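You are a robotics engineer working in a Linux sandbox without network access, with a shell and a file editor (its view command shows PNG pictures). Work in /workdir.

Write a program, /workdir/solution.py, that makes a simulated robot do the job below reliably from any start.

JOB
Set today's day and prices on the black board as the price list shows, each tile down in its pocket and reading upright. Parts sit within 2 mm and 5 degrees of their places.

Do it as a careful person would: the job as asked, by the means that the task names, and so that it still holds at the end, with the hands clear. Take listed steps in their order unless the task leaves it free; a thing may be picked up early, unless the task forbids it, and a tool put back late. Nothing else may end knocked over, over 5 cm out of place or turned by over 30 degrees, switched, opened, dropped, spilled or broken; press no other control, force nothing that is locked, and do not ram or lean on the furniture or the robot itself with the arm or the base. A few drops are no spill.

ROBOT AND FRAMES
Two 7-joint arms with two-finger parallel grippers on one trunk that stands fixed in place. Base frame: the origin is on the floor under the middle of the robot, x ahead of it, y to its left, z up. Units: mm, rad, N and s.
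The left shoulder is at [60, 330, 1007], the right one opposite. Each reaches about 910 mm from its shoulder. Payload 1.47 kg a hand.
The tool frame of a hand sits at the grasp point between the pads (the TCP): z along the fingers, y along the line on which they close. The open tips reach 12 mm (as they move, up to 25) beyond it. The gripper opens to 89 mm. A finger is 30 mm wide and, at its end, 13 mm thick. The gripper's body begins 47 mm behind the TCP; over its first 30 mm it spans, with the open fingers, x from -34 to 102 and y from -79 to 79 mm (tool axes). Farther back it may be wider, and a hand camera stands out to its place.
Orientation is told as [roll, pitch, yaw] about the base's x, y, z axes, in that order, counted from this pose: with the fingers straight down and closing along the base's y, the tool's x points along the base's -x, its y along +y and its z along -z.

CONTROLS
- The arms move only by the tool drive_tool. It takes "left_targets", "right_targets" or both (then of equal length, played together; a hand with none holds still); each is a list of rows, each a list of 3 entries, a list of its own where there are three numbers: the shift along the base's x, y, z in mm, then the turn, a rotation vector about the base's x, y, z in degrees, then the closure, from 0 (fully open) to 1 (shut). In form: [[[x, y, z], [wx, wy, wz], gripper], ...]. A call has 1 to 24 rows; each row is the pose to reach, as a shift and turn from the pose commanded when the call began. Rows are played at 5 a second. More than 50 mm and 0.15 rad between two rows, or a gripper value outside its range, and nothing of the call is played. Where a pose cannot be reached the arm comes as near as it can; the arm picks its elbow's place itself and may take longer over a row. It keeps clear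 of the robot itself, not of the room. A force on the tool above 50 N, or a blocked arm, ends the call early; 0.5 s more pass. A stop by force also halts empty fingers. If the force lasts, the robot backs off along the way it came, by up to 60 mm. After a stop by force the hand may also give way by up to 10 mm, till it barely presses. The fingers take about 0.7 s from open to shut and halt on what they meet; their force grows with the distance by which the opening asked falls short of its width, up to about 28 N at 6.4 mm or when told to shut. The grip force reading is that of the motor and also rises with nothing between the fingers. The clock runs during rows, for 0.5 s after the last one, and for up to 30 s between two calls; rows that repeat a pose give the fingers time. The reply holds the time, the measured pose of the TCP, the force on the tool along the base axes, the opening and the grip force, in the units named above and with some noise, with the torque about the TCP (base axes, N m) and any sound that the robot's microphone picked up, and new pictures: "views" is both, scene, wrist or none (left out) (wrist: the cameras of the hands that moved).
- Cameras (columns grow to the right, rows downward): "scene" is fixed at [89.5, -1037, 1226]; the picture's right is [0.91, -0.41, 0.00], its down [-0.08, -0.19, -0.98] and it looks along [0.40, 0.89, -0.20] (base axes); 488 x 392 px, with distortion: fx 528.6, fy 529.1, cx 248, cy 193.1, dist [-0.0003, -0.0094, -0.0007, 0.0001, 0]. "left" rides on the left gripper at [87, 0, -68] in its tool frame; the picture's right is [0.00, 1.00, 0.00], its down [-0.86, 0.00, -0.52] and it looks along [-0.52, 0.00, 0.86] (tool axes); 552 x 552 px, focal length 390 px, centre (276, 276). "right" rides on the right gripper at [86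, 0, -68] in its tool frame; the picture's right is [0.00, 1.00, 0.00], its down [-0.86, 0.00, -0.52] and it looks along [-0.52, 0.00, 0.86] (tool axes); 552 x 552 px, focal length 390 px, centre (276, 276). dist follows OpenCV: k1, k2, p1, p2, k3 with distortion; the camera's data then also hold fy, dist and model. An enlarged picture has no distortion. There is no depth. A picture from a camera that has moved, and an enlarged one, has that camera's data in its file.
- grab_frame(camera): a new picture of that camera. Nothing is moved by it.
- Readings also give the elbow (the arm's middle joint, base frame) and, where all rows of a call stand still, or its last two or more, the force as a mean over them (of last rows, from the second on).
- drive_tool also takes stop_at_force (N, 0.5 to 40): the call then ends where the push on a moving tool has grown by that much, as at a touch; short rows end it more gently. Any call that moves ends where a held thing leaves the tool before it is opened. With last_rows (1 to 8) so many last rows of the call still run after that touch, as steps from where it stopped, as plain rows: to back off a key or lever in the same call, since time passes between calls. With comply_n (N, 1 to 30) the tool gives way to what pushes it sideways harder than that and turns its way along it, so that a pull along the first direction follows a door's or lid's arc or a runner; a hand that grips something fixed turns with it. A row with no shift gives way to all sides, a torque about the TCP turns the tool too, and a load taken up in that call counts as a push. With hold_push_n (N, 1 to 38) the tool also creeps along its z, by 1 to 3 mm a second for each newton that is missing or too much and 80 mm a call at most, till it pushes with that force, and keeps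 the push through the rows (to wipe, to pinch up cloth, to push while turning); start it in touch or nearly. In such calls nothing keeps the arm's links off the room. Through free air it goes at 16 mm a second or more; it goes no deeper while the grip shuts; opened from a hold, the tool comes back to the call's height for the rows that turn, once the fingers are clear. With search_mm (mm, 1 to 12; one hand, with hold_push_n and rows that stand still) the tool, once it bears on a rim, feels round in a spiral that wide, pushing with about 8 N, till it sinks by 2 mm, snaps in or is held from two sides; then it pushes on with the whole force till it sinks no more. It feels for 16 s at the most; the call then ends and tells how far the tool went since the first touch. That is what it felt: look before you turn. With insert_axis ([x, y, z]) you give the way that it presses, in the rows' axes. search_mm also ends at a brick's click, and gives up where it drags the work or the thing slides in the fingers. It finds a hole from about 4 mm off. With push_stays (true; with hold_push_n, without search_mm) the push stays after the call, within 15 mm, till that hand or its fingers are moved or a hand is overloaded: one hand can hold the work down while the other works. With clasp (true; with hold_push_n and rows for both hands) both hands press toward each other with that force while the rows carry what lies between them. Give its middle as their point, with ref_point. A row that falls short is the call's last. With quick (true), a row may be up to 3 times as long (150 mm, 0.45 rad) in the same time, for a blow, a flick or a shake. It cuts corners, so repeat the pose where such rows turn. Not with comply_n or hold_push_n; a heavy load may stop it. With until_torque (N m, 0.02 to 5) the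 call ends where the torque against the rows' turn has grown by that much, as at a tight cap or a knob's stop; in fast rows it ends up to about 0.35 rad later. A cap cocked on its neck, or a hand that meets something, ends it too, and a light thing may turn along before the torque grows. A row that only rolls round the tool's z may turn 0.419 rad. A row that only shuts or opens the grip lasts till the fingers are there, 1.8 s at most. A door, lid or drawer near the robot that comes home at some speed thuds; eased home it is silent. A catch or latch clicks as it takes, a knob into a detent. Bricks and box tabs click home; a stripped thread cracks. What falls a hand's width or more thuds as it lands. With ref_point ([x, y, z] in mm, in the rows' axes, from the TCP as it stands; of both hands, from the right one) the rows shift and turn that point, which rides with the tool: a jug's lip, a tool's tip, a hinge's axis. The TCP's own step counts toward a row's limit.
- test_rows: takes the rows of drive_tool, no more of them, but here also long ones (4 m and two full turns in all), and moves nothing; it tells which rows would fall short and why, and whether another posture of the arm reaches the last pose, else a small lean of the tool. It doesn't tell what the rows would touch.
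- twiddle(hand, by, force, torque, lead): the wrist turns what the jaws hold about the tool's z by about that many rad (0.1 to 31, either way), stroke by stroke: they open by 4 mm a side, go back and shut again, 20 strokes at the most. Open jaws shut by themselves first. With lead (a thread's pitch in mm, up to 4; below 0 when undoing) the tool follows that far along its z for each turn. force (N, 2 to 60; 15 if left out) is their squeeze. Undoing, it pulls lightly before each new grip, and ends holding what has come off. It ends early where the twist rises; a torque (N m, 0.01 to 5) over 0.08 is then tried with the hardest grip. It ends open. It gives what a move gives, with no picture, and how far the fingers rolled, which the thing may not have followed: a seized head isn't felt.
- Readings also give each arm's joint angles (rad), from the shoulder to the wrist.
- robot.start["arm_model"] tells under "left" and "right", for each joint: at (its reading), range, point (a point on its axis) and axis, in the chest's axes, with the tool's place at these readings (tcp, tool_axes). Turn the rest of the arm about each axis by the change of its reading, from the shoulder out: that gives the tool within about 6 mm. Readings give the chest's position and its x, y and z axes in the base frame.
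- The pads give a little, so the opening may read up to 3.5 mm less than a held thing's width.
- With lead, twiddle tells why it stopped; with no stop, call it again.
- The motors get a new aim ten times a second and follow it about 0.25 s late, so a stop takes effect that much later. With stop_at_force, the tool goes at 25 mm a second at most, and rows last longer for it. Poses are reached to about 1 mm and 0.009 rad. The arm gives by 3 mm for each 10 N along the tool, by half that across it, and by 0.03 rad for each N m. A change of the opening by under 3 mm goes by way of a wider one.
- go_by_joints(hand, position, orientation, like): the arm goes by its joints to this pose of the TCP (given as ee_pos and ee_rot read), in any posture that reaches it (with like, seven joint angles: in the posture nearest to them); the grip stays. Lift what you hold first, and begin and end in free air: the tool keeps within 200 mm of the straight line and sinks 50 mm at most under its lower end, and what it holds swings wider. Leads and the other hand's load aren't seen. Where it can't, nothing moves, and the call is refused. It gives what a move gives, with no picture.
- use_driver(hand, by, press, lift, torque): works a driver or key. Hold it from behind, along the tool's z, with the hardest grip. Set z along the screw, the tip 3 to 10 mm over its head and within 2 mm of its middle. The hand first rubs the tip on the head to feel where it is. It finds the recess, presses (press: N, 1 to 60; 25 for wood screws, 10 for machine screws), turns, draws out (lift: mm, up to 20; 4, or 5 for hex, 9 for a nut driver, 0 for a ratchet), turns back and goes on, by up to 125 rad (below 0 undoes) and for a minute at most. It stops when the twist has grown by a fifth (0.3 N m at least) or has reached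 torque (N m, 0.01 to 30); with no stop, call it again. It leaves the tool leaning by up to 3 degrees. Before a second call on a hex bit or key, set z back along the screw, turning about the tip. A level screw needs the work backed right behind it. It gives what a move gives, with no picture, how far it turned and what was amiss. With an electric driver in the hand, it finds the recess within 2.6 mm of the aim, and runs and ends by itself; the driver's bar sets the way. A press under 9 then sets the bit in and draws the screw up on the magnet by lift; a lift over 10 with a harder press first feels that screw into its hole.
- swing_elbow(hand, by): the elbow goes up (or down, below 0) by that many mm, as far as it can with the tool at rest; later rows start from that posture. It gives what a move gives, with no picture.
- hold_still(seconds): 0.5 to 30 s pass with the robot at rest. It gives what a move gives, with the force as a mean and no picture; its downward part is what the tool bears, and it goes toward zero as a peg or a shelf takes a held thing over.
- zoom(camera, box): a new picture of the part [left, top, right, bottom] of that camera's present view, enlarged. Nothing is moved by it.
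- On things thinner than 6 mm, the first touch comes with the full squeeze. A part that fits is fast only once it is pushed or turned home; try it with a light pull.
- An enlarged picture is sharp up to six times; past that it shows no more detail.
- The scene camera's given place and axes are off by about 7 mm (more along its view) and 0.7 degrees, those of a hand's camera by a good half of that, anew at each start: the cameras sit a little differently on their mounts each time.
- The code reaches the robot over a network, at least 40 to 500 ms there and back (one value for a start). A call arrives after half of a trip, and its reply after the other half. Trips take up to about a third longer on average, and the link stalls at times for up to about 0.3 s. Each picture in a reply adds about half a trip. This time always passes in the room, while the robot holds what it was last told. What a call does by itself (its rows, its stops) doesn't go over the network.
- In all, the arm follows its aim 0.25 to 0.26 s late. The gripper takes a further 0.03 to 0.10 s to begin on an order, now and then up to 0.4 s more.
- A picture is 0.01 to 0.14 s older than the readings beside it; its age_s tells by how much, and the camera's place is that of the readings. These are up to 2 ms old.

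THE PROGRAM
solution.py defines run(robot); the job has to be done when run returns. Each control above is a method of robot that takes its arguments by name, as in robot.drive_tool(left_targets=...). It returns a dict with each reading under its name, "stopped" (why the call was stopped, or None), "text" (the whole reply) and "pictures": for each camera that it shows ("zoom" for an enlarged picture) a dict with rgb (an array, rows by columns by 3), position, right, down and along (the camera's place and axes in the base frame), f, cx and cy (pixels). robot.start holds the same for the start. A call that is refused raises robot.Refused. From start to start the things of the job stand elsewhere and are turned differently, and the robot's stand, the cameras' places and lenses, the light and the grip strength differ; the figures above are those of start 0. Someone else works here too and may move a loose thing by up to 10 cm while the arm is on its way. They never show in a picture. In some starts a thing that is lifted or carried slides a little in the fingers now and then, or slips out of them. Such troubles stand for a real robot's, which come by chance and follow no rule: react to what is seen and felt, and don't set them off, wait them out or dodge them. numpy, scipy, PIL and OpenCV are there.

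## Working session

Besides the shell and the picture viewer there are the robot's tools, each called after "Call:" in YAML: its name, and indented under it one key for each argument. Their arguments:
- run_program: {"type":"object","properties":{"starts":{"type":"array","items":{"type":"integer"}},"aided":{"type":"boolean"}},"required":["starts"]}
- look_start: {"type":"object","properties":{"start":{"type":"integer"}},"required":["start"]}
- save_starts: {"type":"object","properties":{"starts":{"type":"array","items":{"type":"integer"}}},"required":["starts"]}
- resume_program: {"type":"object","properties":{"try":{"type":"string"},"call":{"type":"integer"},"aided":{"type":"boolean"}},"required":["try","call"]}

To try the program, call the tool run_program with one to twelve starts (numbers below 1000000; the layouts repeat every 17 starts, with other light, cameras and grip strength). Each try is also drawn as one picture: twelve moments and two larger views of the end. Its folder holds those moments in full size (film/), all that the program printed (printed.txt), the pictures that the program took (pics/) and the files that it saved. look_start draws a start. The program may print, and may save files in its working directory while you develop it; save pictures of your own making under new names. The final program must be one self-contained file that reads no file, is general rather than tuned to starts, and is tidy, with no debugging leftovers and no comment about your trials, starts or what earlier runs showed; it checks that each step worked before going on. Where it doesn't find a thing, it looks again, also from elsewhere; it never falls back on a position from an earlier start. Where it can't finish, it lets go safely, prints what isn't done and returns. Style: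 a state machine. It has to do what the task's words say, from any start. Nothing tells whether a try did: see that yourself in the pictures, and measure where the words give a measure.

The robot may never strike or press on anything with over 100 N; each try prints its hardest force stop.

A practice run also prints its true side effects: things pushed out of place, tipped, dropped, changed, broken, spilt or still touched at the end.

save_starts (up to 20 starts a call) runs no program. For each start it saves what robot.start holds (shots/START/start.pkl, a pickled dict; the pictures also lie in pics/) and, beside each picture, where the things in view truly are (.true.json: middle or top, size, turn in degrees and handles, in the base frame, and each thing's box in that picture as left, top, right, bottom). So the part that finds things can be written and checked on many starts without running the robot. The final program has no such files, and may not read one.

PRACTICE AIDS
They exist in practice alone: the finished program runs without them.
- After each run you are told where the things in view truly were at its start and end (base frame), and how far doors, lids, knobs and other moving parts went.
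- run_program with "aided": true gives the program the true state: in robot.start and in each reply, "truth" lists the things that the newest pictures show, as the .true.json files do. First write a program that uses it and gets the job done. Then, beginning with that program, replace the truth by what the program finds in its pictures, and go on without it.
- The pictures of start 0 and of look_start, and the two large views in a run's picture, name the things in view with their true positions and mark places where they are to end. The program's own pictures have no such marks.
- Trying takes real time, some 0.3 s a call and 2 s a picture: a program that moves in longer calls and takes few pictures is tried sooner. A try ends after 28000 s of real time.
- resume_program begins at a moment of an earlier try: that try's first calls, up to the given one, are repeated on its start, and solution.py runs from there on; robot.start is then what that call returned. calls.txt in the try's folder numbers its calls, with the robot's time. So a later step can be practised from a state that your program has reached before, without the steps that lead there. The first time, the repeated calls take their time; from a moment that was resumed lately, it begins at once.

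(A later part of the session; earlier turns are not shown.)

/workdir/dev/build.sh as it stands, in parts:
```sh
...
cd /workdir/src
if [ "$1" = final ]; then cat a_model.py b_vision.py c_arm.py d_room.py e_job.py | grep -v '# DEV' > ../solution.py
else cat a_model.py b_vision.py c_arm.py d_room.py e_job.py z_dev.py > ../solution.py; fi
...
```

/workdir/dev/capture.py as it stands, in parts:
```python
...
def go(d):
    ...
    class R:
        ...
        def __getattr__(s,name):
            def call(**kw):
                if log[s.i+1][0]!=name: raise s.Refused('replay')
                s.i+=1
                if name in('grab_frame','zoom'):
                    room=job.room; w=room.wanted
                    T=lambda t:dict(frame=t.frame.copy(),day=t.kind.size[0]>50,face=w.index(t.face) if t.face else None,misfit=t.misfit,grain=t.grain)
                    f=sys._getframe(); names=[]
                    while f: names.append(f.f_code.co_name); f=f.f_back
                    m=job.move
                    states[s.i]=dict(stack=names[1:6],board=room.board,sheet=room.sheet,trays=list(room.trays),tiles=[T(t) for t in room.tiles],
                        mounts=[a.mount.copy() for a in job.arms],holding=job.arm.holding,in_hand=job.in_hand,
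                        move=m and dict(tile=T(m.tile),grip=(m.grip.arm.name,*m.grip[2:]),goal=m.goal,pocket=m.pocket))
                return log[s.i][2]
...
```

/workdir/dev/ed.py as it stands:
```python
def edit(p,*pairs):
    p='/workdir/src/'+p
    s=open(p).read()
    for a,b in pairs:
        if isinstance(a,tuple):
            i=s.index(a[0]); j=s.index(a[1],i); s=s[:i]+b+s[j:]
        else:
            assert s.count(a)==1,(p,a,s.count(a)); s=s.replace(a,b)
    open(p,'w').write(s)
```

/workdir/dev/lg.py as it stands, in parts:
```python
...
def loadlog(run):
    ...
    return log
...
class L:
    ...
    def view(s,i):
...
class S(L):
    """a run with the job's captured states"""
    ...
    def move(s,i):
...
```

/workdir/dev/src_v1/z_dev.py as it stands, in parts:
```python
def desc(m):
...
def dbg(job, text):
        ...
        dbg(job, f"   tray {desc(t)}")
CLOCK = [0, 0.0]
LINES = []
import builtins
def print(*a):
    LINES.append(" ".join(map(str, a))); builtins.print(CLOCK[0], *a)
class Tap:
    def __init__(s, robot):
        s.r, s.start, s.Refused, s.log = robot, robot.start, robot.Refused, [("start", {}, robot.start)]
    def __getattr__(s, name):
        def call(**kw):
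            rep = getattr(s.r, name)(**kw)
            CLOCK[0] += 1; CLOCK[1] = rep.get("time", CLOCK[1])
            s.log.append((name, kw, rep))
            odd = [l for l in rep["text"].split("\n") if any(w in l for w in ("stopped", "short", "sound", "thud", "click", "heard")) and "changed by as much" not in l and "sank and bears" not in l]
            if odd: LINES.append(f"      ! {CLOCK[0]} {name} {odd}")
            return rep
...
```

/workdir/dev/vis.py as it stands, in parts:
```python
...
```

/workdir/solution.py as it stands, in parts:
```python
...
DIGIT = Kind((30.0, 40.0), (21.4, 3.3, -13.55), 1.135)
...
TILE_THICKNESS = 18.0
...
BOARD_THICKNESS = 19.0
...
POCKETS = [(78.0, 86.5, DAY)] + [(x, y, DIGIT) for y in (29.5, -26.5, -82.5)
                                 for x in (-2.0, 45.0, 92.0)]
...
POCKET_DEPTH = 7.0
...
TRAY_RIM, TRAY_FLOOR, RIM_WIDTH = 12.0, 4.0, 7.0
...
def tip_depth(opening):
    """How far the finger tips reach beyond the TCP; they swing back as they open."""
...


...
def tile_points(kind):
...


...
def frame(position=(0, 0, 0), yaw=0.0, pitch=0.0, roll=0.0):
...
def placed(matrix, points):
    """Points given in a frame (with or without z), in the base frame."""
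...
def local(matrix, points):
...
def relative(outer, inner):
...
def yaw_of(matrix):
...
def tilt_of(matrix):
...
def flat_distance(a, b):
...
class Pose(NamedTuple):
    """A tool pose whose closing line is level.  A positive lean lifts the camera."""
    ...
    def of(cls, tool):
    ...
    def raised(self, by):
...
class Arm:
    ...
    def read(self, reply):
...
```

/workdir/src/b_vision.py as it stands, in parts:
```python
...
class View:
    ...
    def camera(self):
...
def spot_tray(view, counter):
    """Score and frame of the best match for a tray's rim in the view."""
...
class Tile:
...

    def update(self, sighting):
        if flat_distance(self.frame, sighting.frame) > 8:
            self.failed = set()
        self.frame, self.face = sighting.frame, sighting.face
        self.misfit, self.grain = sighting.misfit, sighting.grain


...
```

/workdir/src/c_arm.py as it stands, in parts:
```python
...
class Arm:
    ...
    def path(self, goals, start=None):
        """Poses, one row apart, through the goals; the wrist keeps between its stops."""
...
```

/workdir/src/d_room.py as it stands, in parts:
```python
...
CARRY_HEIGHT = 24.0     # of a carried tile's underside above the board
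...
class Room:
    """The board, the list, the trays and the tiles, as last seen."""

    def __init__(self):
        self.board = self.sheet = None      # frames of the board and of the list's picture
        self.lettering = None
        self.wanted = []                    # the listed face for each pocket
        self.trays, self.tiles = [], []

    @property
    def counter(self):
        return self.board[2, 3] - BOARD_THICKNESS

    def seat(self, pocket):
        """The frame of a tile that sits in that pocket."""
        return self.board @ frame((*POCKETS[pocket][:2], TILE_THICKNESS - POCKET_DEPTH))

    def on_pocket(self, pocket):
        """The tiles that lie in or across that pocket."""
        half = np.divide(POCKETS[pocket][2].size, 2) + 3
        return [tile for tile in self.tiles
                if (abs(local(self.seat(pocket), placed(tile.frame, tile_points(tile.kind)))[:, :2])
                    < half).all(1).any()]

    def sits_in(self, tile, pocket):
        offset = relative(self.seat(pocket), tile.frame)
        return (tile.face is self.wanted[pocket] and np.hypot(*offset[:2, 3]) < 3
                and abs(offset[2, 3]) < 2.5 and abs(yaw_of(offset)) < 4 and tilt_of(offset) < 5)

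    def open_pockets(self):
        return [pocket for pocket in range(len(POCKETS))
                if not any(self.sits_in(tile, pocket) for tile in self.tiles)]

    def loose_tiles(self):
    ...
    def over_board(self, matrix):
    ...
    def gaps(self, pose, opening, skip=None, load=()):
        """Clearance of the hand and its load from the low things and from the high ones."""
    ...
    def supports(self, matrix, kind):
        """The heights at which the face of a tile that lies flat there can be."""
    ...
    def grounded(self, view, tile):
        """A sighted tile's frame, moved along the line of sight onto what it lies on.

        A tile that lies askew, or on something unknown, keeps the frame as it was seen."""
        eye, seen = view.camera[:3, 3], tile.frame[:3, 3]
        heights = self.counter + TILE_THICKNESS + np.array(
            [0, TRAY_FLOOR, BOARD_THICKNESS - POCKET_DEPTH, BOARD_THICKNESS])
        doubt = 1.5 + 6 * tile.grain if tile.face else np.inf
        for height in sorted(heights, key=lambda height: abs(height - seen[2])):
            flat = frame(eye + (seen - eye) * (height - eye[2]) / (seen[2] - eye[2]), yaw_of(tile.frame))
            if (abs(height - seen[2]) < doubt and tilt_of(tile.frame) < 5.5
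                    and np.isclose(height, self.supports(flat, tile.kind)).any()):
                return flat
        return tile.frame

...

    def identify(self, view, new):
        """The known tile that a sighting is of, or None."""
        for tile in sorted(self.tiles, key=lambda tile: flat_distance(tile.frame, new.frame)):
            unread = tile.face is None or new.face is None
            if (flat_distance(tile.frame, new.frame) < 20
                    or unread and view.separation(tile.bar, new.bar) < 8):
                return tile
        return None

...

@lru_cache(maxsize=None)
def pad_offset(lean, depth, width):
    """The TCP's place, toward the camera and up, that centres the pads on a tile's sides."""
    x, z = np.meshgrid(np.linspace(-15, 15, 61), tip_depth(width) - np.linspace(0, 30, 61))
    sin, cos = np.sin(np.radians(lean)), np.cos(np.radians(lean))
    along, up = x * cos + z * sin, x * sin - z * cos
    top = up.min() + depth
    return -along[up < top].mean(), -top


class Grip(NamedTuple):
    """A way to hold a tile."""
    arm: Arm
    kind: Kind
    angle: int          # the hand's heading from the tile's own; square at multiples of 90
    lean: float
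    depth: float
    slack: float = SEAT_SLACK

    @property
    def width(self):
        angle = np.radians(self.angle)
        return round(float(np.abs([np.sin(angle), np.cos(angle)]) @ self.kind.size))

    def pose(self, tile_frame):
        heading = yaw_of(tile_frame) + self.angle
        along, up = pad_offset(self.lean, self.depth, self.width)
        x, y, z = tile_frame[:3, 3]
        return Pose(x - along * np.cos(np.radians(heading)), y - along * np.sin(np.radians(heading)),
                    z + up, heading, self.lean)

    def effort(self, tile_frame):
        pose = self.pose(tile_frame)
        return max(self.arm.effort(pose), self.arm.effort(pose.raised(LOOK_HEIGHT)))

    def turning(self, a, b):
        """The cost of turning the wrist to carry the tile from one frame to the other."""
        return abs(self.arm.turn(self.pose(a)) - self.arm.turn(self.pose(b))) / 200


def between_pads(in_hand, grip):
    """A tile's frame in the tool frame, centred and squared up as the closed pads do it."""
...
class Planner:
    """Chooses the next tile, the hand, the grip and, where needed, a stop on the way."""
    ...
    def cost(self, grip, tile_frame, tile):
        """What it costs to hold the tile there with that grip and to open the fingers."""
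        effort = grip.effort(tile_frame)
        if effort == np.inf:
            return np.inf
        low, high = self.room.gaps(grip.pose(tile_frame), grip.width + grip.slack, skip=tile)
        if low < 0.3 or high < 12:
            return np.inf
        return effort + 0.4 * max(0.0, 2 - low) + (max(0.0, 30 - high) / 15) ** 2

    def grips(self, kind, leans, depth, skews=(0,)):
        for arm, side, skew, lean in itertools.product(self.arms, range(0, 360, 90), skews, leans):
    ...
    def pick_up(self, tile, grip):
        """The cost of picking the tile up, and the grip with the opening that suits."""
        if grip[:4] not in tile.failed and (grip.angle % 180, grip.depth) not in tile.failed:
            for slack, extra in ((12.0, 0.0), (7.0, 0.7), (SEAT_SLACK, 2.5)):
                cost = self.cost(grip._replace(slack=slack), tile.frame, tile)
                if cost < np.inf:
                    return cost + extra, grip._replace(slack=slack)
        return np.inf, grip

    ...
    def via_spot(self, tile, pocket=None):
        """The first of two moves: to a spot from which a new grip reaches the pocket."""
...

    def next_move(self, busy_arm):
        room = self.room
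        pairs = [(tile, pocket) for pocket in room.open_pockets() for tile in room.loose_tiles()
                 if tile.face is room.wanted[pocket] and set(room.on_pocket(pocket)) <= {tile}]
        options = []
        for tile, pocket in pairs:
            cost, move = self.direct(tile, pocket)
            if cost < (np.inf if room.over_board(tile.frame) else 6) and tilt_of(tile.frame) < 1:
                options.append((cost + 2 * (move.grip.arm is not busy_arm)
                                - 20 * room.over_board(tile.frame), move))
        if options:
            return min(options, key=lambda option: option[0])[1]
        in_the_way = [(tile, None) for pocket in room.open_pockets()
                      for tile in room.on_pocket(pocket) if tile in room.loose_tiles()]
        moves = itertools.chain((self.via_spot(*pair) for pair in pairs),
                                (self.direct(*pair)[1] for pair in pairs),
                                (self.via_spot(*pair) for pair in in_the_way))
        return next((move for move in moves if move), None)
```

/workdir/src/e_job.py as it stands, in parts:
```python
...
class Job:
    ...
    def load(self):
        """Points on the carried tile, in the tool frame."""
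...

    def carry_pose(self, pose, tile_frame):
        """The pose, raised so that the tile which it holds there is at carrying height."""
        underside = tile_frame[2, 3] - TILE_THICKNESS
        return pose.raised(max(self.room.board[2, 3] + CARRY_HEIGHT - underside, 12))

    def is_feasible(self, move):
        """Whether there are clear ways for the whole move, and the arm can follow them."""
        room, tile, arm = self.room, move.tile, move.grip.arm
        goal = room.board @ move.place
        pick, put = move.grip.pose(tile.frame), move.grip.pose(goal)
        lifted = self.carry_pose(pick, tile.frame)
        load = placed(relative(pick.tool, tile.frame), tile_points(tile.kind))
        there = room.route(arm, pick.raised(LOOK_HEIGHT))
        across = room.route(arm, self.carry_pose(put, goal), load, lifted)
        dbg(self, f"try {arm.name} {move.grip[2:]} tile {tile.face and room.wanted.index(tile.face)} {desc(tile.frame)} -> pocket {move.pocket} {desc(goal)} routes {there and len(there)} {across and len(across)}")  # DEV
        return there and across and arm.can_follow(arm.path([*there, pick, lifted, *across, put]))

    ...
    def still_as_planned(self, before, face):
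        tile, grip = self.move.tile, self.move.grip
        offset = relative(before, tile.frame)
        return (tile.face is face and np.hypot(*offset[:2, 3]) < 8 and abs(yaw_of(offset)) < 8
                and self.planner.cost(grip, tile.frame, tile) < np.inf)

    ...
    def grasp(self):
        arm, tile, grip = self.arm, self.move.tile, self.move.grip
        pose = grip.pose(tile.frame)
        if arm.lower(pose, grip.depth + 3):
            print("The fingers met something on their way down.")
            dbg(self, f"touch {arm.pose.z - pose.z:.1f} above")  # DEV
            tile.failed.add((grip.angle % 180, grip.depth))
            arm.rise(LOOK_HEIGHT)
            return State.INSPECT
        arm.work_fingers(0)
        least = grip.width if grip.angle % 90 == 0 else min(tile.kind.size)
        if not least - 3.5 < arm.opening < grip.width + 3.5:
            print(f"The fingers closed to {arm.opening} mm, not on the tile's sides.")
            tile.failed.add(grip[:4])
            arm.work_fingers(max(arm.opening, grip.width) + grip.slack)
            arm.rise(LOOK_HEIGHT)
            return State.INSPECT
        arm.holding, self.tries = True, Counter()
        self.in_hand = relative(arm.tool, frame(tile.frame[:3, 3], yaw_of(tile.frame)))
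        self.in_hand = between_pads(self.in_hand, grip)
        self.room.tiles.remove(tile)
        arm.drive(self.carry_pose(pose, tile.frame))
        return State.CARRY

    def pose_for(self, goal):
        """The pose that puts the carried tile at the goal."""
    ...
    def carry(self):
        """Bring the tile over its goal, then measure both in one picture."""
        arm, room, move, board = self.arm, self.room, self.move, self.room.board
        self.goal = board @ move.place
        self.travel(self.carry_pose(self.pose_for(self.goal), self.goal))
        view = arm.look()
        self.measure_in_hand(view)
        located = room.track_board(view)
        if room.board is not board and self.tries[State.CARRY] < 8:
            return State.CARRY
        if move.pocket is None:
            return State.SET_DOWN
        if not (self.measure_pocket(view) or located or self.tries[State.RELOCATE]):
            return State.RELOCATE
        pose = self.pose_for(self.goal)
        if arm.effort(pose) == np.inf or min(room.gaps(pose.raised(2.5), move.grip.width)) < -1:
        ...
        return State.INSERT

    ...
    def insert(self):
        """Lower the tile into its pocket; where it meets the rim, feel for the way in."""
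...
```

```bash
cd /workdir; n=$(grep -n "fingers met" runs/014_start29/dbg.txt | head -1 | cut -d: -f1); sed -n "$((n-6)),$((n+8))p" runs/014_start29/dbg.txt | cut -c1-190; grep -E "try |touch [0-9-]" runs/014_start29/dbg.txt | tail -64 | cut -c1-100 | awk 'NR%8==1 || NR%8==2'; tail -22 runs/014_start29/dbg.txt | cut -c1-170
```

```text
[206 t486 cpu88]    tray (609.8 -435.7 852.1 y0.0 t0.0)
[206 t486 cpu88] PLAN
[206 t486 cpu89] try right (270, 5, 10.0, 12.0) tile 3 (487.2 -358.7 862.1 y158.9 t0.0) -> pocket 3 (654.0 -5.3 870.1 y-89.5 t0.0) routes 1 1
[207 t486 cpu89] APPROACH
[210 t505 cpu89] close (487.1 -357.8 857.3 y158.8 t0.9) misfit 0.005 was (487.2 -358.7 862.1 y158.9 t0.0)
[210 t505 cpu89] GRASP
The fingers met something on their way down.
[211 t511 cpu89] touch 3.9 above
[212 t512 cpu89] INSPECT
[212 t512 cpu89] untwist [0.543, -0.084, -0.56, 2.234, -0.15, 1.014, 2.007] low 74 high 240
[213 t514 cpu89]      to [0.093, -0.073, -0.119, 2.238, -0.108, 1.007, 1.974]
[216 t519 cpu90] GRASP
The fingers met something on their way down.
[217 t524 cpu90] touch 3.8 above
[218 t526 cpu90] INSPECT
[45 t100 cpu22] try left (0, 0, 10.0, 12.0) tile 3 (625.0 337.8 862.1 y-78.3 t0.0) -> pocket 8 (541.
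[57 t133 cpu27] try left (180, 10, 10.0, 12.0) tile 1 (489.9 368.2 858.1 y-21.4 t0.0) -> pocket 1 (6
[152 t371 cpu59] try right (270, -20, 13.0, 12.0) tile 2 (823.2 -305.8 858.1 y124.5 t0.0) -> pocket 
[165 t402 cpu62] try left (270, 0, 10.0, 12.0) tile 2 (542.6 156.8 877.1 y-179.4 t0.0) -> pocket 2 (
[237 t571 cpu94] touch 3.7 above
[242 t583 cpu95] touch 3.6 above
[277 t665 cpu101] touch 3.7 above
[282 t677 cpu102] touch 3.8 above
[317 t758 cpu107] touch 3.6 above
[322 t770 cpu108] touch 3.4 above
[357 t852 cpu114] touch 3.8 above
[362 t864 cpu115] touch 3.7 above
[353 t841 cpu113] INSPECT
[356 t846 cpu114] GRASP
The fingers met something on their way down.
[357 t852 cpu114] touch 3.8 above
[358 t853 cpu114] INSPECT
[361 t858 cpu115] GRASP
The fingers met something on their way down.
[362 t864 cpu115] touch 3.7 above
[363 t865 cpu115] INSPECT
[366 t870 cpu116] GRASP
[369 t878 cpu116] CARRY
[371 t883 cpu116] in hand misfit 0.021 change [-0.35  0.73 -1.43] pitch 0.5
[371 t883 cpu116] board share 0.86 n 6 shift [ 0.2 -0.4]
[371 t883 cpu116] INSERT
[372 t888 cpu116] lowered touched False underside -6.5 off [0.67 1.18]
[372 t888 cpu116] RELEASE
[375 t890 cpu117] released seen True (-0.2 -0.1 0.0 y0.2 t0.0) misfit 0.010
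[375 t890 cpu117] PLAN
[375 t890 cpu117] VERIFY
[378 t900 cpu118] verify 0 [ 0.61 -0.5   0.  ] 0.6 | 1 [-0.32 -0.62  0.  ] 0.5 | 2 [-0.43 -0.44  0.  ] 0.5 | 3 [-0.39  0.51  0.  ] 0.6 | 4 [ 0.73 -0.48  0.  ] 0.4 | 5 [0.
[378 t900 cpu118] FINISH
The day and all prices are set.
```

```bash
cd /workdir; grep -n "tile \|try " runs/014_start22/dbg.txt | grep -E "\(79[0-9]|\(80[0-9]|\(78[0-9]" | cut -c1-170 | head; n=$(grep -n "GRASP: the tile" runs/014_start22/dbg.txt | head -1 | cut -d: -f1); sed -n "$((n-8)),$((n))p" runs/014_start22/dbg.txt | cut -c1-190; echo; grep -vE "   tile|tray [0-9]" runs/014_start29/dbg.txt | grep -E "tray|SURVEY|INSPECT|RECOVER" | head -12 | cut -c1-120;  grep -E "tray [0-9]" runs/014_start29/dbg.txt | cut -c1-80; grep "tile .*(48" runs/014_start29/dbg.txt | cut -c1-120
```

```text
23:[43 t102 cpu18]    tile 4 (795.3 240.4 857.9 y169.7 t0.0) misfit 0.010 grain 0.94
156:[165 t420 cpu75] try left (-32, 30, 5.0, 12.0) tile 4 (795.3 240.4 857.9 y169.7 t0.0) -> pocket None (605.0 39.1 876.9 y-137.6 t0.0) routes 1 1
165:[181 t455 cpu79]    tile 4 (803.1 242.6 857.9 y162.1 t0.0) misfit 0.009 grain 0.61
179:[181 t455 cpu91] try left (-32, 35, 5.0, 12.0) tile 4 (803.1 242.6 857.9 y162.1 t0.0) -> pocket None (605.0 39.1 876.9 y-137.6 t0.0) routes 1 2
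[163 t401 cpu64] PLAN
[164 t418 cpu75] untwist [0.304, -0.387, -0.618, 2.028, -0.218, 1.436, 0.75] low 225 high 382
[165 t420 cpu75]      to [-0.426, -0.297, -0.026, 2.028, -0.002, 1.415, 0.548]
[165 t420 cpu75] try left (-32, 30, 5.0, 12.0) tile 4 (795.3 240.4 857.9 y169.7 t0.0) -> pocket None (605.0 39.1 876.9 y-137.6 t0.0) routes 1 1
[166 t420 cpu75] APPROACH
[168 t425 cpu76] close (795.0 240.2 857.9 y169.3 t0.0) misfit 0.005 was (795.3 240.4 857.9 y169.7 t0.0)
[168 t425 cpu76] GRASP
      ! 171 drive_tool ['stopped in row 3 (left hand): the held thing left the tool; the commanded pose is now the measured one']
GRASP: the tile slipped out of the fingers

[26 t52 cpu7] SURVEY
[45 t100 cpu17]    tray (643.3 -245.9 852.1 y90.0 t0.0)
[45 t100 cpu17]    tray (644.0 374.3 852.1 y90.0 t0.0)
[177 t425 cpu65] SURVEY
[206 t486 cpu88]    tray (641.5 377.4 852.1 y90.0 t0.0)
[206 t486 cpu88]    tray (609.8 -435.7 852.1 y0.0 t0.0)
[212 t512 cpu89] INSPECT
[218 t526 cpu90] INSPECT
[223 t537 cpu91] INSPECT
[228 t549 cpu92] INSPECT
[233 t561 cpu93] INSPECT
[238 t573 cpu94] INSPECT
[34 t69 cpu8] tray 0.46 (641.6 -247.6 852.1 y90.0 t0.0)
[34 t69 cpu8] tray 0.36 (646.7 -246.7 852.1 y90.0 t0.0)
[34 t69 cpu9] tray 0.48 (643.3 -245.9 852.1 y90.0 t0.0)
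[45 t100 cpu13] tray 0.45 (642.7 375.5 852.1 y90.0 t0.0)
[45 t100 cpu14] tray 0.31 (646.9 371.9 852.1 y90.0 t0.0)
[45 t100 cpu15] tray 0.44 (644.0 374.3 852.1 y90.0 t0.0)
[190 t448 cpu66] tray 0.14 (556.4 127.3 852.1 y90.0 t0.0)
[190 t448 cpu67] tray 0.39 (641.5 377.4 852.1 y90.0 t0.0)
[190 t448 cpu68] tray 0.33 (610.4 625.1 852.1 y0.0 t0.0)
[190 t448 cpu69] tray 0.25 (626.2 624.6 852.1 y2.0 t0.0)
[190 t448 cpu70] tray 0.25 (645.0 375.5 852.1 y90.0 t0.0)
[190 t448 cpu71] tray 0.09 (899.9 264.4 852.1 y90.0 t0.0)
[206 t486 cpu77] tray 0.14 (615.4 -84.0 852.1 y90.0 t0.0)
[206 t486 cpu78] tray 0.43 (641.3 -246.8 852.1 y90.0 t0.0)
[206 t486 cpu79] tray 0.38 (609.8 -435.7 852.1 y0.0 t0.0)
[206 t486 cpu80] tray 0.22 (629.6 -497.3 852.1 y0.0 t0.0)
[206 t486 cpu81] tray 0.30 (645.5 -247.9 852.1 y90.0 t0.0)
[206 t486 cpu82] tray 0.12 (867.7 47.4 852.1 y2.0 t0.0)
[45 t100 cpu17]    tile 1 (489.9 368.2 858.1 y-21.4 t0.0) misfit 0.006 grain 0.96
[57 t133 cpu27] try left (180, 10, 10.0, 12.0) tile 1 (489.9 368.2 858.1 y-21.4 t0.0) -> pocket 1 (653.2 88.7 870.1 y-89
[206 t486 cpu88]    tile 3 (487.2 -358.7 862.1 y158.9 t0.0) misfit 0.006 grain 0.76
[206 t486 cpu89] try right (270, 5, 10.0, 12.0) tile 3 (487.2 -358.7 862.1 y158.9 t0.0) -> pocket 3 (654.0 -5.3 870.1 y-
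```

```bash
cd /workdir; grep -E "try (left|right) \((-|[0-9]*[1-9],|10,|20,|100,|110,|80,|70,|170,|160,|190,|200,|250,|260,|280,|290,)" runs/01[34]*/dbg.txt | cut -c6-150; for s in 21 23 26 27 24; do f=runs/014_start$s/dbg.txt; n=$(grep -nE "slipped|did not go" $f | head -1 | cut -d: -f1); echo "== $s"; sed -n "$((n-7)),$((n+26))p" $f | grep -vE "   tile|   tray|APPROACH|PLAN|untwist|  to \[|\] GRASP" | head -9| cut -c1-170; done; python3 dev/slip.py 014 | cut -c1-250
```

```text
013_start14/dbg.txt:[168 t433 cpu89] try right (70, 45, 13.0, 12.0) tile 4 (830.4 -292.7 857.7 y162.2 t0.0) -> pocket None (514.2 108.4 876.7 y-1
013_start17/dbg.txt:[146 t383 cpu71] try right (225, 40, 13.0, 12.0) tile 4 (880.6 -184.2 858.6 y-9.4 t0.0) -> pocket None (651.7 213.9 877.6 y17
013_start19/dbg.txt:[152 t399 cpu70] try right (10, 45, 13.0, 12.0) tile 4 (883.5 -288.4 857.8 y-164.4 t0.0) -> pocket None (629.9 -43.6 876.8 y1
013_start2/dbg.txt:[154 t394 cpu71] try right (10, 45, 8.5, 12.0) tile 4 (881.2 -289.1 858.2 y-164.4 t0.0) -> pocket None (628.2 -44.2 877.2 y102
014_start22/dbg.txt:[165 t420 cpu75] try left (-32, 30, 5.0, 12.0) tile 4 (795.3 240.4 857.9 y169.7 t0.0) -> pocket None (605.0 39.1 876.9 y-137.
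014_start22/dbg.txt:[181 t455 cpu91] try left (-32, 35, 5.0, 12.0) tile 4 (803.1 242.6 857.9 y162.1 t0.0) -> pocket None (605.0 39.1 876.9 y-137.
014_start23/dbg.txt:[152 t396 cpu76] try right (122, 45, 8.5, 12.0) tile 4 (922.4 -205.9 847.6 y77.5 t3.7) -> pocket None (512.9 210.5 877.2 y159
014_start31/dbg.txt:[155 t452 cpu78] try right (70, 45, 13.0, 12.0) tile 4 (829.6 -292.5 858.2 y162.0 t0.0) -> pocket None (514.1 108.2 877.2 y-1
== 21
[94 t227 cpu40] try left (90, 25, 10.0, 12.0) tile 3 (643.3 -177.4 862.1 y68.5 t0.0) -> pocket 8 (744.2 117.5 870.1 y96.5 t0.0) routes 1 1
[97 t234 cpu41] close (644.3 -177.7 862.1 y68.3 t0.0) misfit 0.006 was (643.3 -177.4 862.1 y68.5 t0.0)
[100 t243 cpu41] CARRY
      ! 101 drive_tool ['stopped in row 11 (left hand): the held thing left the tool; the commanded pose is now the measured one']
CARRY: the tile slipped out of the fingers
[102 t247 cpu41] RECOVER
[111 t269 cpu45] try left (90, 15, 10.0, 12.0) tile 3 (693.9 -27.2 877.1 y82.6 t0.0) -> pocket 8 (744.2 117.5 870.1 y96.5 t0.0) routes 1 1
[114 t272 cpu46] close (693.6 -26.8 877.1 y82.2 t0.0) misfit 0.008 was (693.9 -27.2 877.1 y82.6 t0.0)
[117 t280 cpu46] CARRY
== 23
[152 t396 cpu76] try right (122, 45, 8.5, 12.0) tile 4 (922.4 -205.9 847.6 y77.5 t3.7) -> pocket None (512.9 210.5 877.2 y159.9 t0.0) routes 1 2
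[155 t401 cpu77] close (915.9 -206.8 858.2 y78.3 t0.0) misfit 0.007 was (922.4 -205.9 847.6 y77.5 t3.7)
[158 t410 cpu77] CARRY
CARRY: the tile slipped out of the fingers
[160 t417 cpu77] RECOVER
      ! 161 drive_tool ['stopped in row 2 (right hand): the held thing left the tool; the commanded pose is now the measured one']
[168 t437 cpu83] try left (0, 0, 10.0, 12.0) tile 4 (510.0 207.9 877.2 y-164.9 t0.0) -> pocket 7 (504.4 143.0 870.2 y-95.1 t0.0) routes 1 1
[171 t444 cpu83] close (510.1 208.1 877.2 y-164.5 t0.0) misfit 0.006 was (510.0 207.9 877.2 y-164.9 t0.0)
[174 t453 cpu83] CARRY
== 26
[49 t141 cpu30] try left (180, 0, 10.0, 12.0) tile 3 (605.5 -25.8 862.1 y-105.4 t0.0) -> pocket 8 (535.5 183.2 870.1 y-89.3 t0.0) routes 1 1
[53 t157 cpu31] close (605.1 -26.2 862.1 y-105.5 t0.0) misfit 0.009 was (605.5 -25.8 862.1 y-105.4 t0.0)
[56 t166 cpu31] CARRY
      ! 57 drive_tool ['stopped in row 9 (left hand): the held thing left the tool; the commanded pose is now the measured one']
CARRY: the tile slipped out of the fingers
[58 t171 cpu31] RECOVER
[65 t185 cpu38] try left (180, 0, 10.0, 12.0) tile 3 (629.2 534.9 862.1 y2.1 t0.0) -> pocket 3 (648.1 137.7 870.1 y-89.3 t0.0) routes 1 1
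[68 t195 cpu39] INSPECT
[74 t216 cpu41] CARRY
== 27
[97 t245 cpu42] released seen True (-0.0 0.4 0.0 y0.2 t0.0) misfit 0.007
[97 t245 cpu44] try left (90, 5, 10.0, 12.0) tile 4 (752.8 391.4 861.9 y112.9 t0.0) -> pocket 7 (596.2 85.3 869.9 y-88.8 t0.0) routes 1 1
[100 t252 cpu45] close (752.6 390.7 861.9 y112.8 t0.0) misfit 0.004 was (752.8 391.4 861.9 y112.9 t0.0)
[103 t261 cpu45] CARRY
CARRY: the tile slipped out of the fingers
[105 t269 cpu45] RECOVER
      ! 106 drive_tool ['stopped in row 1 (left hand): the held thing left the tool; the commanded pose is now the measured one']
[114 t284 cpu49] try left (180, 0, 10.0, 12.0) tile 4 (606.9 106.5 876.9 y-75.1 t0.0) -> pocket 7 (596.2 85.3 869.9 y-88.8 t0.0) routes 1 1
[117 t290 cpu50] close (607.0 106.3 876.9 y-74.7 t0.0) misfit 0.005 was (606.9 106.5 876.9 y-75.1 t0.0)
== 24
[109 t274 cpu46] CARRY
[111 t279 cpu46] in hand misfit 0.025 change [-0.02  0.04 -0.58] pitch 0.2
[111 t279 cpu47] board share 0.84 n 62 shift [-0.02 -0.18]
[111 t279 cpu47] INSERT
[112 t284 cpu47] lowered touched True underside -3.7 off [ 0.09 -1.27]
[113 t291 cpu47] searched underside -3.5 off [ 0.19 -0.37]
The tile did not go into its pocket.
[114 t292 cpu47] CARRY
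[116 t293 cpu47] in hand misfit 0.021 change [-1.23 -0.47  1.37] pitch 2.2
014_start21 ['64:[-0.9, -0.8, 2.5] tilt0 w0.0', '119:[1.0, -4.0, 0.7] tilt0 w0.0']
014_start22 []
014_start23 []
014_start24 ['111:[-1.2, 2.9, -0.4] tilt0 w0.0', '116:[-1.2, 2.7, 1.2] tilt2 w0.0']
014_start25 []
014_start26 ['169:[-0.4, 2.3, 0.4] tilt1 w0.0', '181:[-0.2, -2.7, 0.9] tilt15 w0.0', '207:[-0.4, 1.0, 3.8] tilt0 w-0.4']
014_start27 ['80:[-1.0, -1.7, 4.0] tilt0 w0.0', '173:[0.8, 0.1, 4.8] tilt1 w0.0', '214:[0.3, -1.0, 4.5] tilt2 w0.0']
014_start28 ['143:[-1.6, -0.5, 2.1] tilt2 w0.0']
014_start29 []
014_start30 ['149:[-2.1, 1.1, 2.7] tilt1 w0.0']
014_start31 ['67:[-1.7, 0.8, 2.8] tilt3 w-0.5']
014_start32 ['55:[0.3, -0.0, 4.2] tilt1 w0.0', '67:[0.4, -3.0, 1.5] tilt2 w0.0', '150:[-1.5, -0.0, 2.6] tilt0 w0.0', '163:[-0.1, 4.3, 0.4] tilt0 w0.0', '191:[-1.5, 0.8, 2.1] tilt1 w0.0']
```

```bash
cd /workdir; f=runs/014_start24/dbg.txt; n=$(grep -nE "did not go" $f | head -1 | cut -d: -f1); sed -n "$((n-13)),$((n+9))p" $f | grep -v "\] [A-Z]*$" | cut -c1-170; f=runs/014_start26/dbg.txt;  echo; grep -E "^\[(65|1(7[3-9]|8[0-9]|9[0-2])) " $f | grep -v "\] [A-Z]*$" | cut -c1-150; grep -E "^\[" $f | grep -E "try .*tile 3" | cut -c1-150; python3 - <<'E'
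import sys; sys.path.insert(0,'/workdir/dev')
from lg import *
log=loadlog('014_start26')
for i in range(58,66):
    if 'truth' in log[i][2] and log[i][0]=='grab_frame': print(i,[(t['centre'],t['yaw'],t['tilt']) for t in log[i][2]['truth'] if 'five' in t['name']])
E
```

```text
[103 t258 cpu43] released seen True (0.6 0.4 0.0 y-0.2 t0.0) misfit 0.013
[103 t258 cpu45] try right (180, 5, 10.0, 12.0) tile 4 (740.9 -356.4 862.0 y41.7 t0.0) -> pocket 4 (616.5 3.5 870.0 y-89.1 t0.0) routes 1 1
[106 t265 cpu46] close (740.9 -356.5 862.0 y42.7 t0.0) misfit 0.014 was (740.9 -356.4 862.0 y41.7 t0.0)
[111 t279 cpu46] in hand misfit 0.025 change [-0.02  0.04 -0.58] pitch 0.2
[111 t279 cpu47] board share 0.84 n 62 shift [-0.02 -0.18]
[112 t284 cpu47] lowered touched True underside -3.7 off [ 0.09 -1.27]
[113 t291 cpu47] searched underside -3.5 off [ 0.19 -0.37]
The tile did not go into its pocket.
[116 t293 cpu47] in hand misfit 0.021 change [-1.23 -0.47  1.37] pitch 2.2
[116 t293 cpu47] board share 0.86 n 60 shift [-0.38  0.02]
[117 t298 cpu47] lowered touched True underside -0.0 off [0.07 0.03]
[118 t305 cpu47] searched underside -5.2 off [-1.53 -1.47]
[121 t308 cpu48] released seen True (1.1 -0.8 0.0 y0.0 t0.0) misfit 0.005

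[65 t185 cpu33]    tile None (570.3 -95.5 862.1 y-79.2 t0.0) misfit 0.496 grain 0.97
[65 t185 cpu33]    tile None (640.2 -139.8 862.1 y-80.3 t0.0) misfit 0.154 grain 0.97
[65 t185 cpu33]    tile 2 (714.3 -179.1 862.1 y26.9 t0.0) misfit 0.012 grain 0.94
[65 t185 cpu33]    tile 2 (650.8 -85.5 862.1 y-169.4 t0.0) misfit 0.005 grain 0.35
[65 t185 cpu33]    tile 4 (898.7 -131.7 858.1 y14.0 t0.0) misfit 0.012 grain 0.93
[65 t185 cpu33]    tile 5 (511.3 -284.5 858.1 y-24.2 t0.0) misfit 0.012 grain 0.95
[65 t185 cpu33]    tile 0 (557.0 525.2 862.1 y-132.7 t0.0) misfit 0.020 grain 0.96
[65 t185 cpu33]    tile 1 (480.9 598.1 858.1 y-98.3 t0.0) misfit 0.004 grain 0.90
[65 t185 cpu33]    tile 3 (629.2 534.9 862.1 y2.1 t0.0) misfit 0.006 grain 0.95
[65 t185 cpu33]    tile 4 (710.0 577.9 862.1 y135.4 t0.0) misfit 0.010 grain 0.95
[65 t185 cpu33]    tile None (717.0 483.7 862.1 y-75.2 t0.0) misfit 0.321 grain 0.97
[65 t185 cpu33]    tile 6 (546.9 717.6 858.1 y99.0 t0.0) misfit 0.005 grain 0.95
[65 t185 cpu33]    tile None (565.1 452.2 862.1 y-6.0 t0.0) misfit 0.214 grain 0.95
[65 t185 cpu33]    tile 3 (545.2 135.6 874.1 y-90.3 t16.6) misfit 0.008 grain 0.58
[65 t185 cpu33]    tray (644.7 -95.1 852.1 y90.0 t0.0)
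[65 t185 cpu33]    tray (643.4 524.8 852.1 y90.0 t0.0)
[65 t185 cpu38] try left (180, 0, 10.0, 12.0) tile 3 (629.2 534.9 862.1 y2.1 t0.0) -> pocket 3 (648.1 137.7 870.1 y-89.3 t0.0) routes 1 1
[173 t465 cpu71] released seen True (0.8 0.0 0.0 y-1.1 t0.0) misfit 0.006
[173 t465 cpu93] try left (0, 0, 13.0, 12.0) tile 3 (545.5 136.1 874.9 y-89.8 t16.3) -> pocket None (581.5 298.8 877.1 y-74.3 t0.0) routes 1 1
[176 t492 cpu94] close (545.4 135.3 873.9 y-90.1 t16.2) misfit 0.005 was (545.5 136.1 874.9 y-89.8 t16.3)
[181 t504 cpu94] in hand misfit 0.443 change [-2.45 -1.66  1.94] pitch 0.5 NOT SEEN
[181 t504 cpu94] in hand misfit 0.422 change [-5.12 -1.83  4.22] pitch 1.6 NOT SEEN
[181 t504 cpu95] SET_DOWN
[182 t508 cpu95] set down underside 3.8
[185 t511 cpu95] released seen True (-0.2 0.1 0.0 y-0.6 t0.0) misfit 0.005
[185 t511 cpu96] try left (270, 0, 10.0, 12.0) tile 3 (581.6 299.1 877.1 y-74.9 t0.0) -> pocket 8 (535.5 183.2 870.1 y-89.3 t0.0) routes 1 1
[188 t517 cpu98] close (581.3 298.8 877.1 y-74.8 t0.0) misfit 0.007 was (581.6 299.1 877.1 y-74.9 t0.0)
[49 t141 cpu30] try left (180, 0, 10.0, 12.0) tile 3 (605.5 -25.8 862.1 y-105.4 t0.0) -> pocket 8 (535.5 183.2 870.1 y-89.3 t0.0) routes 1 1
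[65 t185 cpu38] try left (180, 0, 10.0, 12.0) tile 3 (629.2 534.9 862.1 y2.1 t0.0) -> pocket 3 (648.1 137.7 870.1 y-89.3 t0.0) routes 1 1
[173 t465 cpu93] try left (0, 0, 13.0, 12.0) tile 3 (545.5 136.1 874.9 y-89.8 t16.3) -> pocket None (581.5 298.8 877.1 y-74.3 t0.0) routes 1 1
[185 t511 cpu96] try left (270, 0, 10.0, 12.0) tile 3 (581.6 299.1 877.1 y-74.9 t0.0) -> pocket 8 (535.5 183.2 870.1 y-89.3 t0.0) routes 1 1
61 [([548.0, 135.0, 866.0], -90.0, 16), ([629.0, 534.0, 853.0], 2.0, 0)]
63 [([548.0, 135.0, 866.0], -90.0, 16), ([629.0, 534.0, 853.0], 2.0, 0)]
65 [([548.0, 135.0, 866.0], -90.0, 16), ([629.0, 534.0, 853.0], 2.0, 0)]
```

```bash
cd /workdir/dev; python3 - <<'E'
from ed import edit
edit('b_vision.py',
('''        self.frame, self.face = sighting.frame, sighting.face
''','''        self.frame, self.kind, self.face = sighting.frame, sighting.kind, sighting.face
'''),
('''    def update(self, sighting):''','''    @property
    def points(self):
        return placed(self.frame, tile_points(self.kind))

    def allows(self, grip):
        """Whether neither that grip nor one with the fingers in the same places has failed."""
        return not {grip[:4], grip.footing} & self.failed

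    def update(self, sighting):'''))
edit('d_room.py',
('''        self.trays, self.tiles = [], []
''','''        self.trays, self.tiles = [], []
        self.rims = []                      # every sighting of a tray, with its score
'''),
('''                if (abs(local(self.seat(pocket), placed(tile.frame, tile_points(tile.kind)))[:, :2])
                    < half).all(1).any()]''','''                if (abs(local(self.seat(pocket), tile.points)[:, :2]) < half).all(1).any()]'''),
(('''        A tile that lies askew''','''    def identify('''),'''        A tile that leans, or lies on something unknown, stays where it was seen."""
        if tilt_of(tile.frame) > 5.5:
            return tile.frame
        eye, seen, yaw = view.camera[:3, 3], tile.frame[:3, 3], yaw_of(tile.frame)
        heights = self.counter + TILE_THICKNESS + np.array(
            [0, TRAY_FLOOR, BOARD_THICKNESS - POCKET_DEPTH, BOARD_THICKNESS])
        doubt = 1.5 + 6 * tile.grain if tile.face else np.inf
        for height in sorted(heights, key=lambda height: abs(height - seen[2])):
            flat = frame(eye + (seen - eye) * (height - eye[2]) / (seen[2] - eye[2]), yaw)
            if (abs(height - seen[2]) < doubt
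                    and np.isclose(height, self.supports(flat, tile.kind)).any()):
                return flat
        return frame(seen, yaw)

    def absorb_tray(self, view):
        self.rims.append(spot_tray(view, self.counter))
        dbg(self, f"tray {self.rims[-1][0]:.2f} {desc(self.rims[-1][1])}")  # DEV
        self.trays = []
        for score, tray in sorted(self.rims, key=lambda rim: -rim[0]):
            if score > 0.36 and all(flat_distance(tray, other) > 240
                                    for other in (self.board, *self.trays)):
                self.trays.append(tray)

'''),
(('@lru_cache(maxsize=None)\ndef pad_offset','class Grip('),'''@lru_cache(maxsize=None)
def gripping_tool(angle, lean, depth, width):
    """The tool's frame, in a tile's frame, that centres the pads on the tile's sides."""
    x, z = np.meshgrid(np.linspace(-15, 15, 61), tip_depth(width) - np.linspace(0, 30, 61))
    sin, cos = np.sin(np.radians(lean)), np.cos(np.radians(lean))
    along, up = x * cos + z * sin, x * sin - z * cos
    top = up.min() + depth
    return frame(yaw=angle) @ Pose(along[up < top].mean(), 0, -top, 0, lean).tool


'''),
(('''    def pose(self, tile_frame):''','''    def effort(self, tile_frame)'''),'''    @property
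    def footing(self):
        """Grips that share this put the finger tips in the same places."""
        return self.angle % 180, self.depth

    def tool(self, tile_frame):
        return tile_frame @ gripping_tool(*self[2:5], self.width)

    def pose(self, tile_frame):
        return Pose.of(self.tool(tile_frame))

    def roll(self, tile_frame):
        """How far a leaning tile has to turn to come square between level pads."""
        return np.degrees(np.arcsin(abs(self.tool(tile_frame)[2, 1])))

'''),
('''        low, high = self.room.gaps(grip.pose(tile_frame), grip.width + grip.slack, skip=tile)
        if low < 0.3 or high < 12:
            return np.inf
        return effort + 0.4 * max(0.0, 2 - low) + (max(0.0, 30 - high) / 15) ** 2
''','''        low, high = self.room.gaps(grip.pose(tile_frame), grip.width + grip.slack, skip=tile)
        if low < 0.3 or high < 12:
            return np.inf
        return (effort + 0.4 * max(0.0, 2 - low) + (max(0.0, 30 - high) / 15) ** 2
                + (grip.roll(tile_frame) / 6) ** 2)
'''),
('''        if grip[:4] not in tile.failed and (grip.angle % 180, grip.depth) not in tile.failed:
''','''        if tile.allows(grip):
'''),
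(('    def next_move(self, busy_arm):','        return next((move for move in moves if move), None)'),'''    def moves(self, busy_arm):
        """The possible moves, the most urgent first; None stands for one that is not."""
        room, loose = self.room, self.room.loose_tiles()
        pairs = [(tile, pocket) for pocket in room.open_pockets() for tile in loose
                 if tile.face is room.wanted[pocket] and set(room.on_pocket(pocket)) <= {tile}]
        direct = sorted((option for option in itertools.starmap(self.direct, pairs) if option[1]),
                        key=lambda option: option[0] + 2 * (option[1].grip.arm is not busy_arm))
        level = [(cost, move) for cost, move in direct if tilt_of(move.tile.frame) < 1]
        yield from (move for _, move in level if room.over_board(move.tile.frame))
        for tile in loose:
            if any(tile in room.on_pocket(pocket) for pocket in range(len(POCKETS))):
                yield self.via_spot(tile, dict(pairs).get(tile))
        yield from (move for cost, move in level if cost < 6)
        yield from itertools.starmap(self.via_spot, pairs)
        yield from (move for _, move in direct)

    def next_move(self, busy_arm):
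'''),
('        return next((move for move in moves if move), None)','        return next(filter(None, self.moves(busy_arm)), None)'),
)
edit('e_job.py',
(('    def carry_pose(self','    def is_feasible'),'''    def carry_pose(self, pose, tile_frame, kind):
        """The pose, raised so that the tile which it holds there is at carrying height."""
        lowest = placed(tile_frame, tile_points(kind))[:, 2].min()
        return pose.raised(max(self.room.board[2, 3] + CARRY_HEIGHT - lowest, 16))

'''),
('lifted = self.carry_pose(pick, tile.frame)','lifted = self.carry_pose(pick, tile.frame, tile.kind)'),
('load = placed(relative(pick.tool, tile.frame), tile_points(tile.kind))','load = local(pick.tool, tile.points)'),
('self.carry_pose(put, goal)','self.carry_pose(put, goal, tile.kind)'),
('self.carry_pose(pose, tile.frame))','self.carry_pose(pose, tile.frame, tile.kind))'),
('self.carry_pose(self.pose_for(self.goal), self.goal)','self.carry_pose(self.pose_for(self.goal), self.goal, move.tile.kind)'),
('''                and self.planner.cost(grip, tile.frame, tile) < np.inf)''','''                and tilt_of(offset) < 12 and tile.allows(grip)
                and self.planner.cost(grip, tile.frame, tile) < np.inf)'''),
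('tile.failed.add((grip.angle % 180, grip.depth))','tile.failed.add(grip.footing)'),
('''        self.in_hand = relative(arm.tool, frame(tile.frame[:3, 3], yaw_of(tile.frame)))
        self.in_hand = between_pads(self.in_hand, grip)
''','''        self.in_hand = between_pads(relative(arm.tool, tile.frame), grip)
'''),
)
s=open('/workdir/src/z_dev.py').read()
s=s.replace('''            rep = getattr(s.r, name)(**kw)
''','''            import sys
            stack, f = [], sys._getframe()
            while f: stack.append(f.f_code.co_name); f = f.f_back
            key = next((k for k in kw if k.endswith("_targets")), None)
            if name == "drive_tool" and "travel" in stack and "carry" in stack and s.drops and len(kw[key]) > 6 and s.rng.random() < 0.55:
                s.drops -= 1
                rows = kw[key]; k = int(s.rng.integers(max(1, len(rows) // 4), len(rows)))
                rows = [r if i < k else [r[0], r[1], 0.3] for i, r in enumerate(rows)][:k + 3]
                rep = s.r.drive_tool(**{key: rows}); s.log.append((name, {key: rows}, rep)); CLOCK[0] += 1
                LINES.append(f"      TEST DROP at row {k} of {len(kw[key])}")
                kw = {key: [[[0, 0, 15], [0, 0, 0], 0.3]] + [[[0, 0, 15], [0, 0, 0], 1.0]] * 5}
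                rep = s.r.drive_tool(**kw); rep["stopped"] = "test drop"
            else:
                rep = getattr(s.r, name)(**kw)
''').replace('''[("start", {}, robot.start)]
''','''[("start", {}, robot.start)]
        s.drops = DROPS * ("truth" in robot.start); s.rng = np.random.default_rng(int(abs(robot.start["pictures"]["left"]["rgb"].astype(float).sum())))
''').replace("CLOCK = [0, 0.0]","DROPS = 8\nCLOCK = [0, 0.0]").replace("builtins.print(CLOCK[0], *a)","SAID[str(a)[:30]] += 1\n    if SAID[str(a)[:30]] < 3: builtins.print(CLOCK[0], *a)").replace("LINES = []","LINES = []\nSAID = Counter()")
open('/workdir/src/z_dev.py','w').write(s)
E
./build.sh; cat > /tmp/gp.py <<'E'
import sys; sys.path.insert(0,'/workdir/dev')
from lg import *
g={}; exec(open('/workdir/runs/014_start21/solution.py').read(),g)
for a,l,d in((0,0,10),(90,25,10),(225,40,13),(270,-20,8.5)):
    F=frame((600,100,862),33); print(np.array(Grip(None,DIGIT,a,l,d).pose(F)),np.array(g['Grip'](None,g['DIGIT'],a,l,d).pose(F)))
s=S('014_start22'); i=[i for i,st in s.states.items() if 'approach' in st['stack']][0]; r=s.room(i); t=time.time(); P=Planner(r,list(s.arms.values())); m=P.next_move(None); print(time.time()-t,m.grip[2:],m.pocket)
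t=time.time(); m=P.via_spot(m.tile,m.pocket); print(time.time()-t,m.grip[2:])
E
python3 /tmp/gp.py
```

```text
1741 ../solution.py
[600.   100.   876.14  33.     0.  ] [600.   100.   876.14  33.     0.  ]
[598.61 102.14 880.82 123.    25.  ] [598.61 102.14 880.82 123.    25.  ]
[ 598.98   95.22  876.32 -102.     40.  ] [598.98  95.22 876.32 258.    40.  ]
[599.33 101.03 881.93 -57.   -20.  ] [599.33 101.03 881.93 303.   -20.  ]Traceback (most recent call last):
  File "/tmp/gp.py", line 6, in <module>
    s=S('014_start22'); i=[i for i,st in s.states.items() if 'approach' in st['stack']][0]; r=s.room(i); t=time.time(); P=Planner(r,list(s.arms.values())); m=P.next_move(None); print(time.time()-t,m.grip[2:],m.pocket)
                          ~~~~~~~~~~~~~~~~~~~~~~~~~~~~~~~~~~~~~~~~~~~~~~~~~~~~~~~~~~~~~^^^
IndexError: list index out of range
```

```bash
cd /workdir; rm runs/014_start22/states.pkl; sed -i "s/014_start22/012_start16/" /tmp/gp.py; python3 /tmp/gp.py | tail -2; timeout 300 python3 dev/capture.py 014_start21
```

```text
7.941197156906128 (180, 0, 10.0, 12.0) 6
12.52450442314148 (270, 0, 13.0, 12.0)
/workdir/runs/014_start21 46 238ERR 'Move' object has no attribute 'goal'
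```

```bash
cd /workdir; rm runs/014_start21/states.pkl; sed -i "s/goal=m.goal,/goal=room.board@m.place,/" dev/capture.py; cat > dev/drops.py <<'E'
"""where dropped tiles landed (truth) and what happened next"""
import sys,glob,pickle,re; sys.path.insert(0,'/workdir/dev')
from lg import *
for d in sorted(sum((glob.glob(f'/workdir/runs/{a}*') for a in sys.argv[1:]),[])):
    log=pickle.load(open(d+'/log.pkl','rb')); out=[]
    for i,(n,kw,r) in enumerate(log):
        if r.get('stopped')=='test drop':
            h='left' if 'left_targets' in kw else 'right'; p=np.array(r[h+'_ee_pos'])
            T=[t for j in range(i+1,min(i+12,len(log))) if log[j][0]=='grab_frame' for t in log[j][2]['truth'] if 'tile' in t['name']]
            odd=[t for t in T if t['centre'][2] not in(861,)and np.hypot(*(np.array(t['centre'])-p)[:2])<75] or T
            t=min(odd,key=lambda t:np.hypot(*(np.array(t['centre'])-p)[:2])-100*(t['tilt']>3)) if odd else None
            out.append(f"{i}:z{t['centre'][2]:.0f}t{t['tilt']}" if t else f'{i}:?')
    print(d[14:],*out,'|',open(d+'/dbg.txt').read().split('\n')[-2][:60])
E
```

```text
(no output)
```

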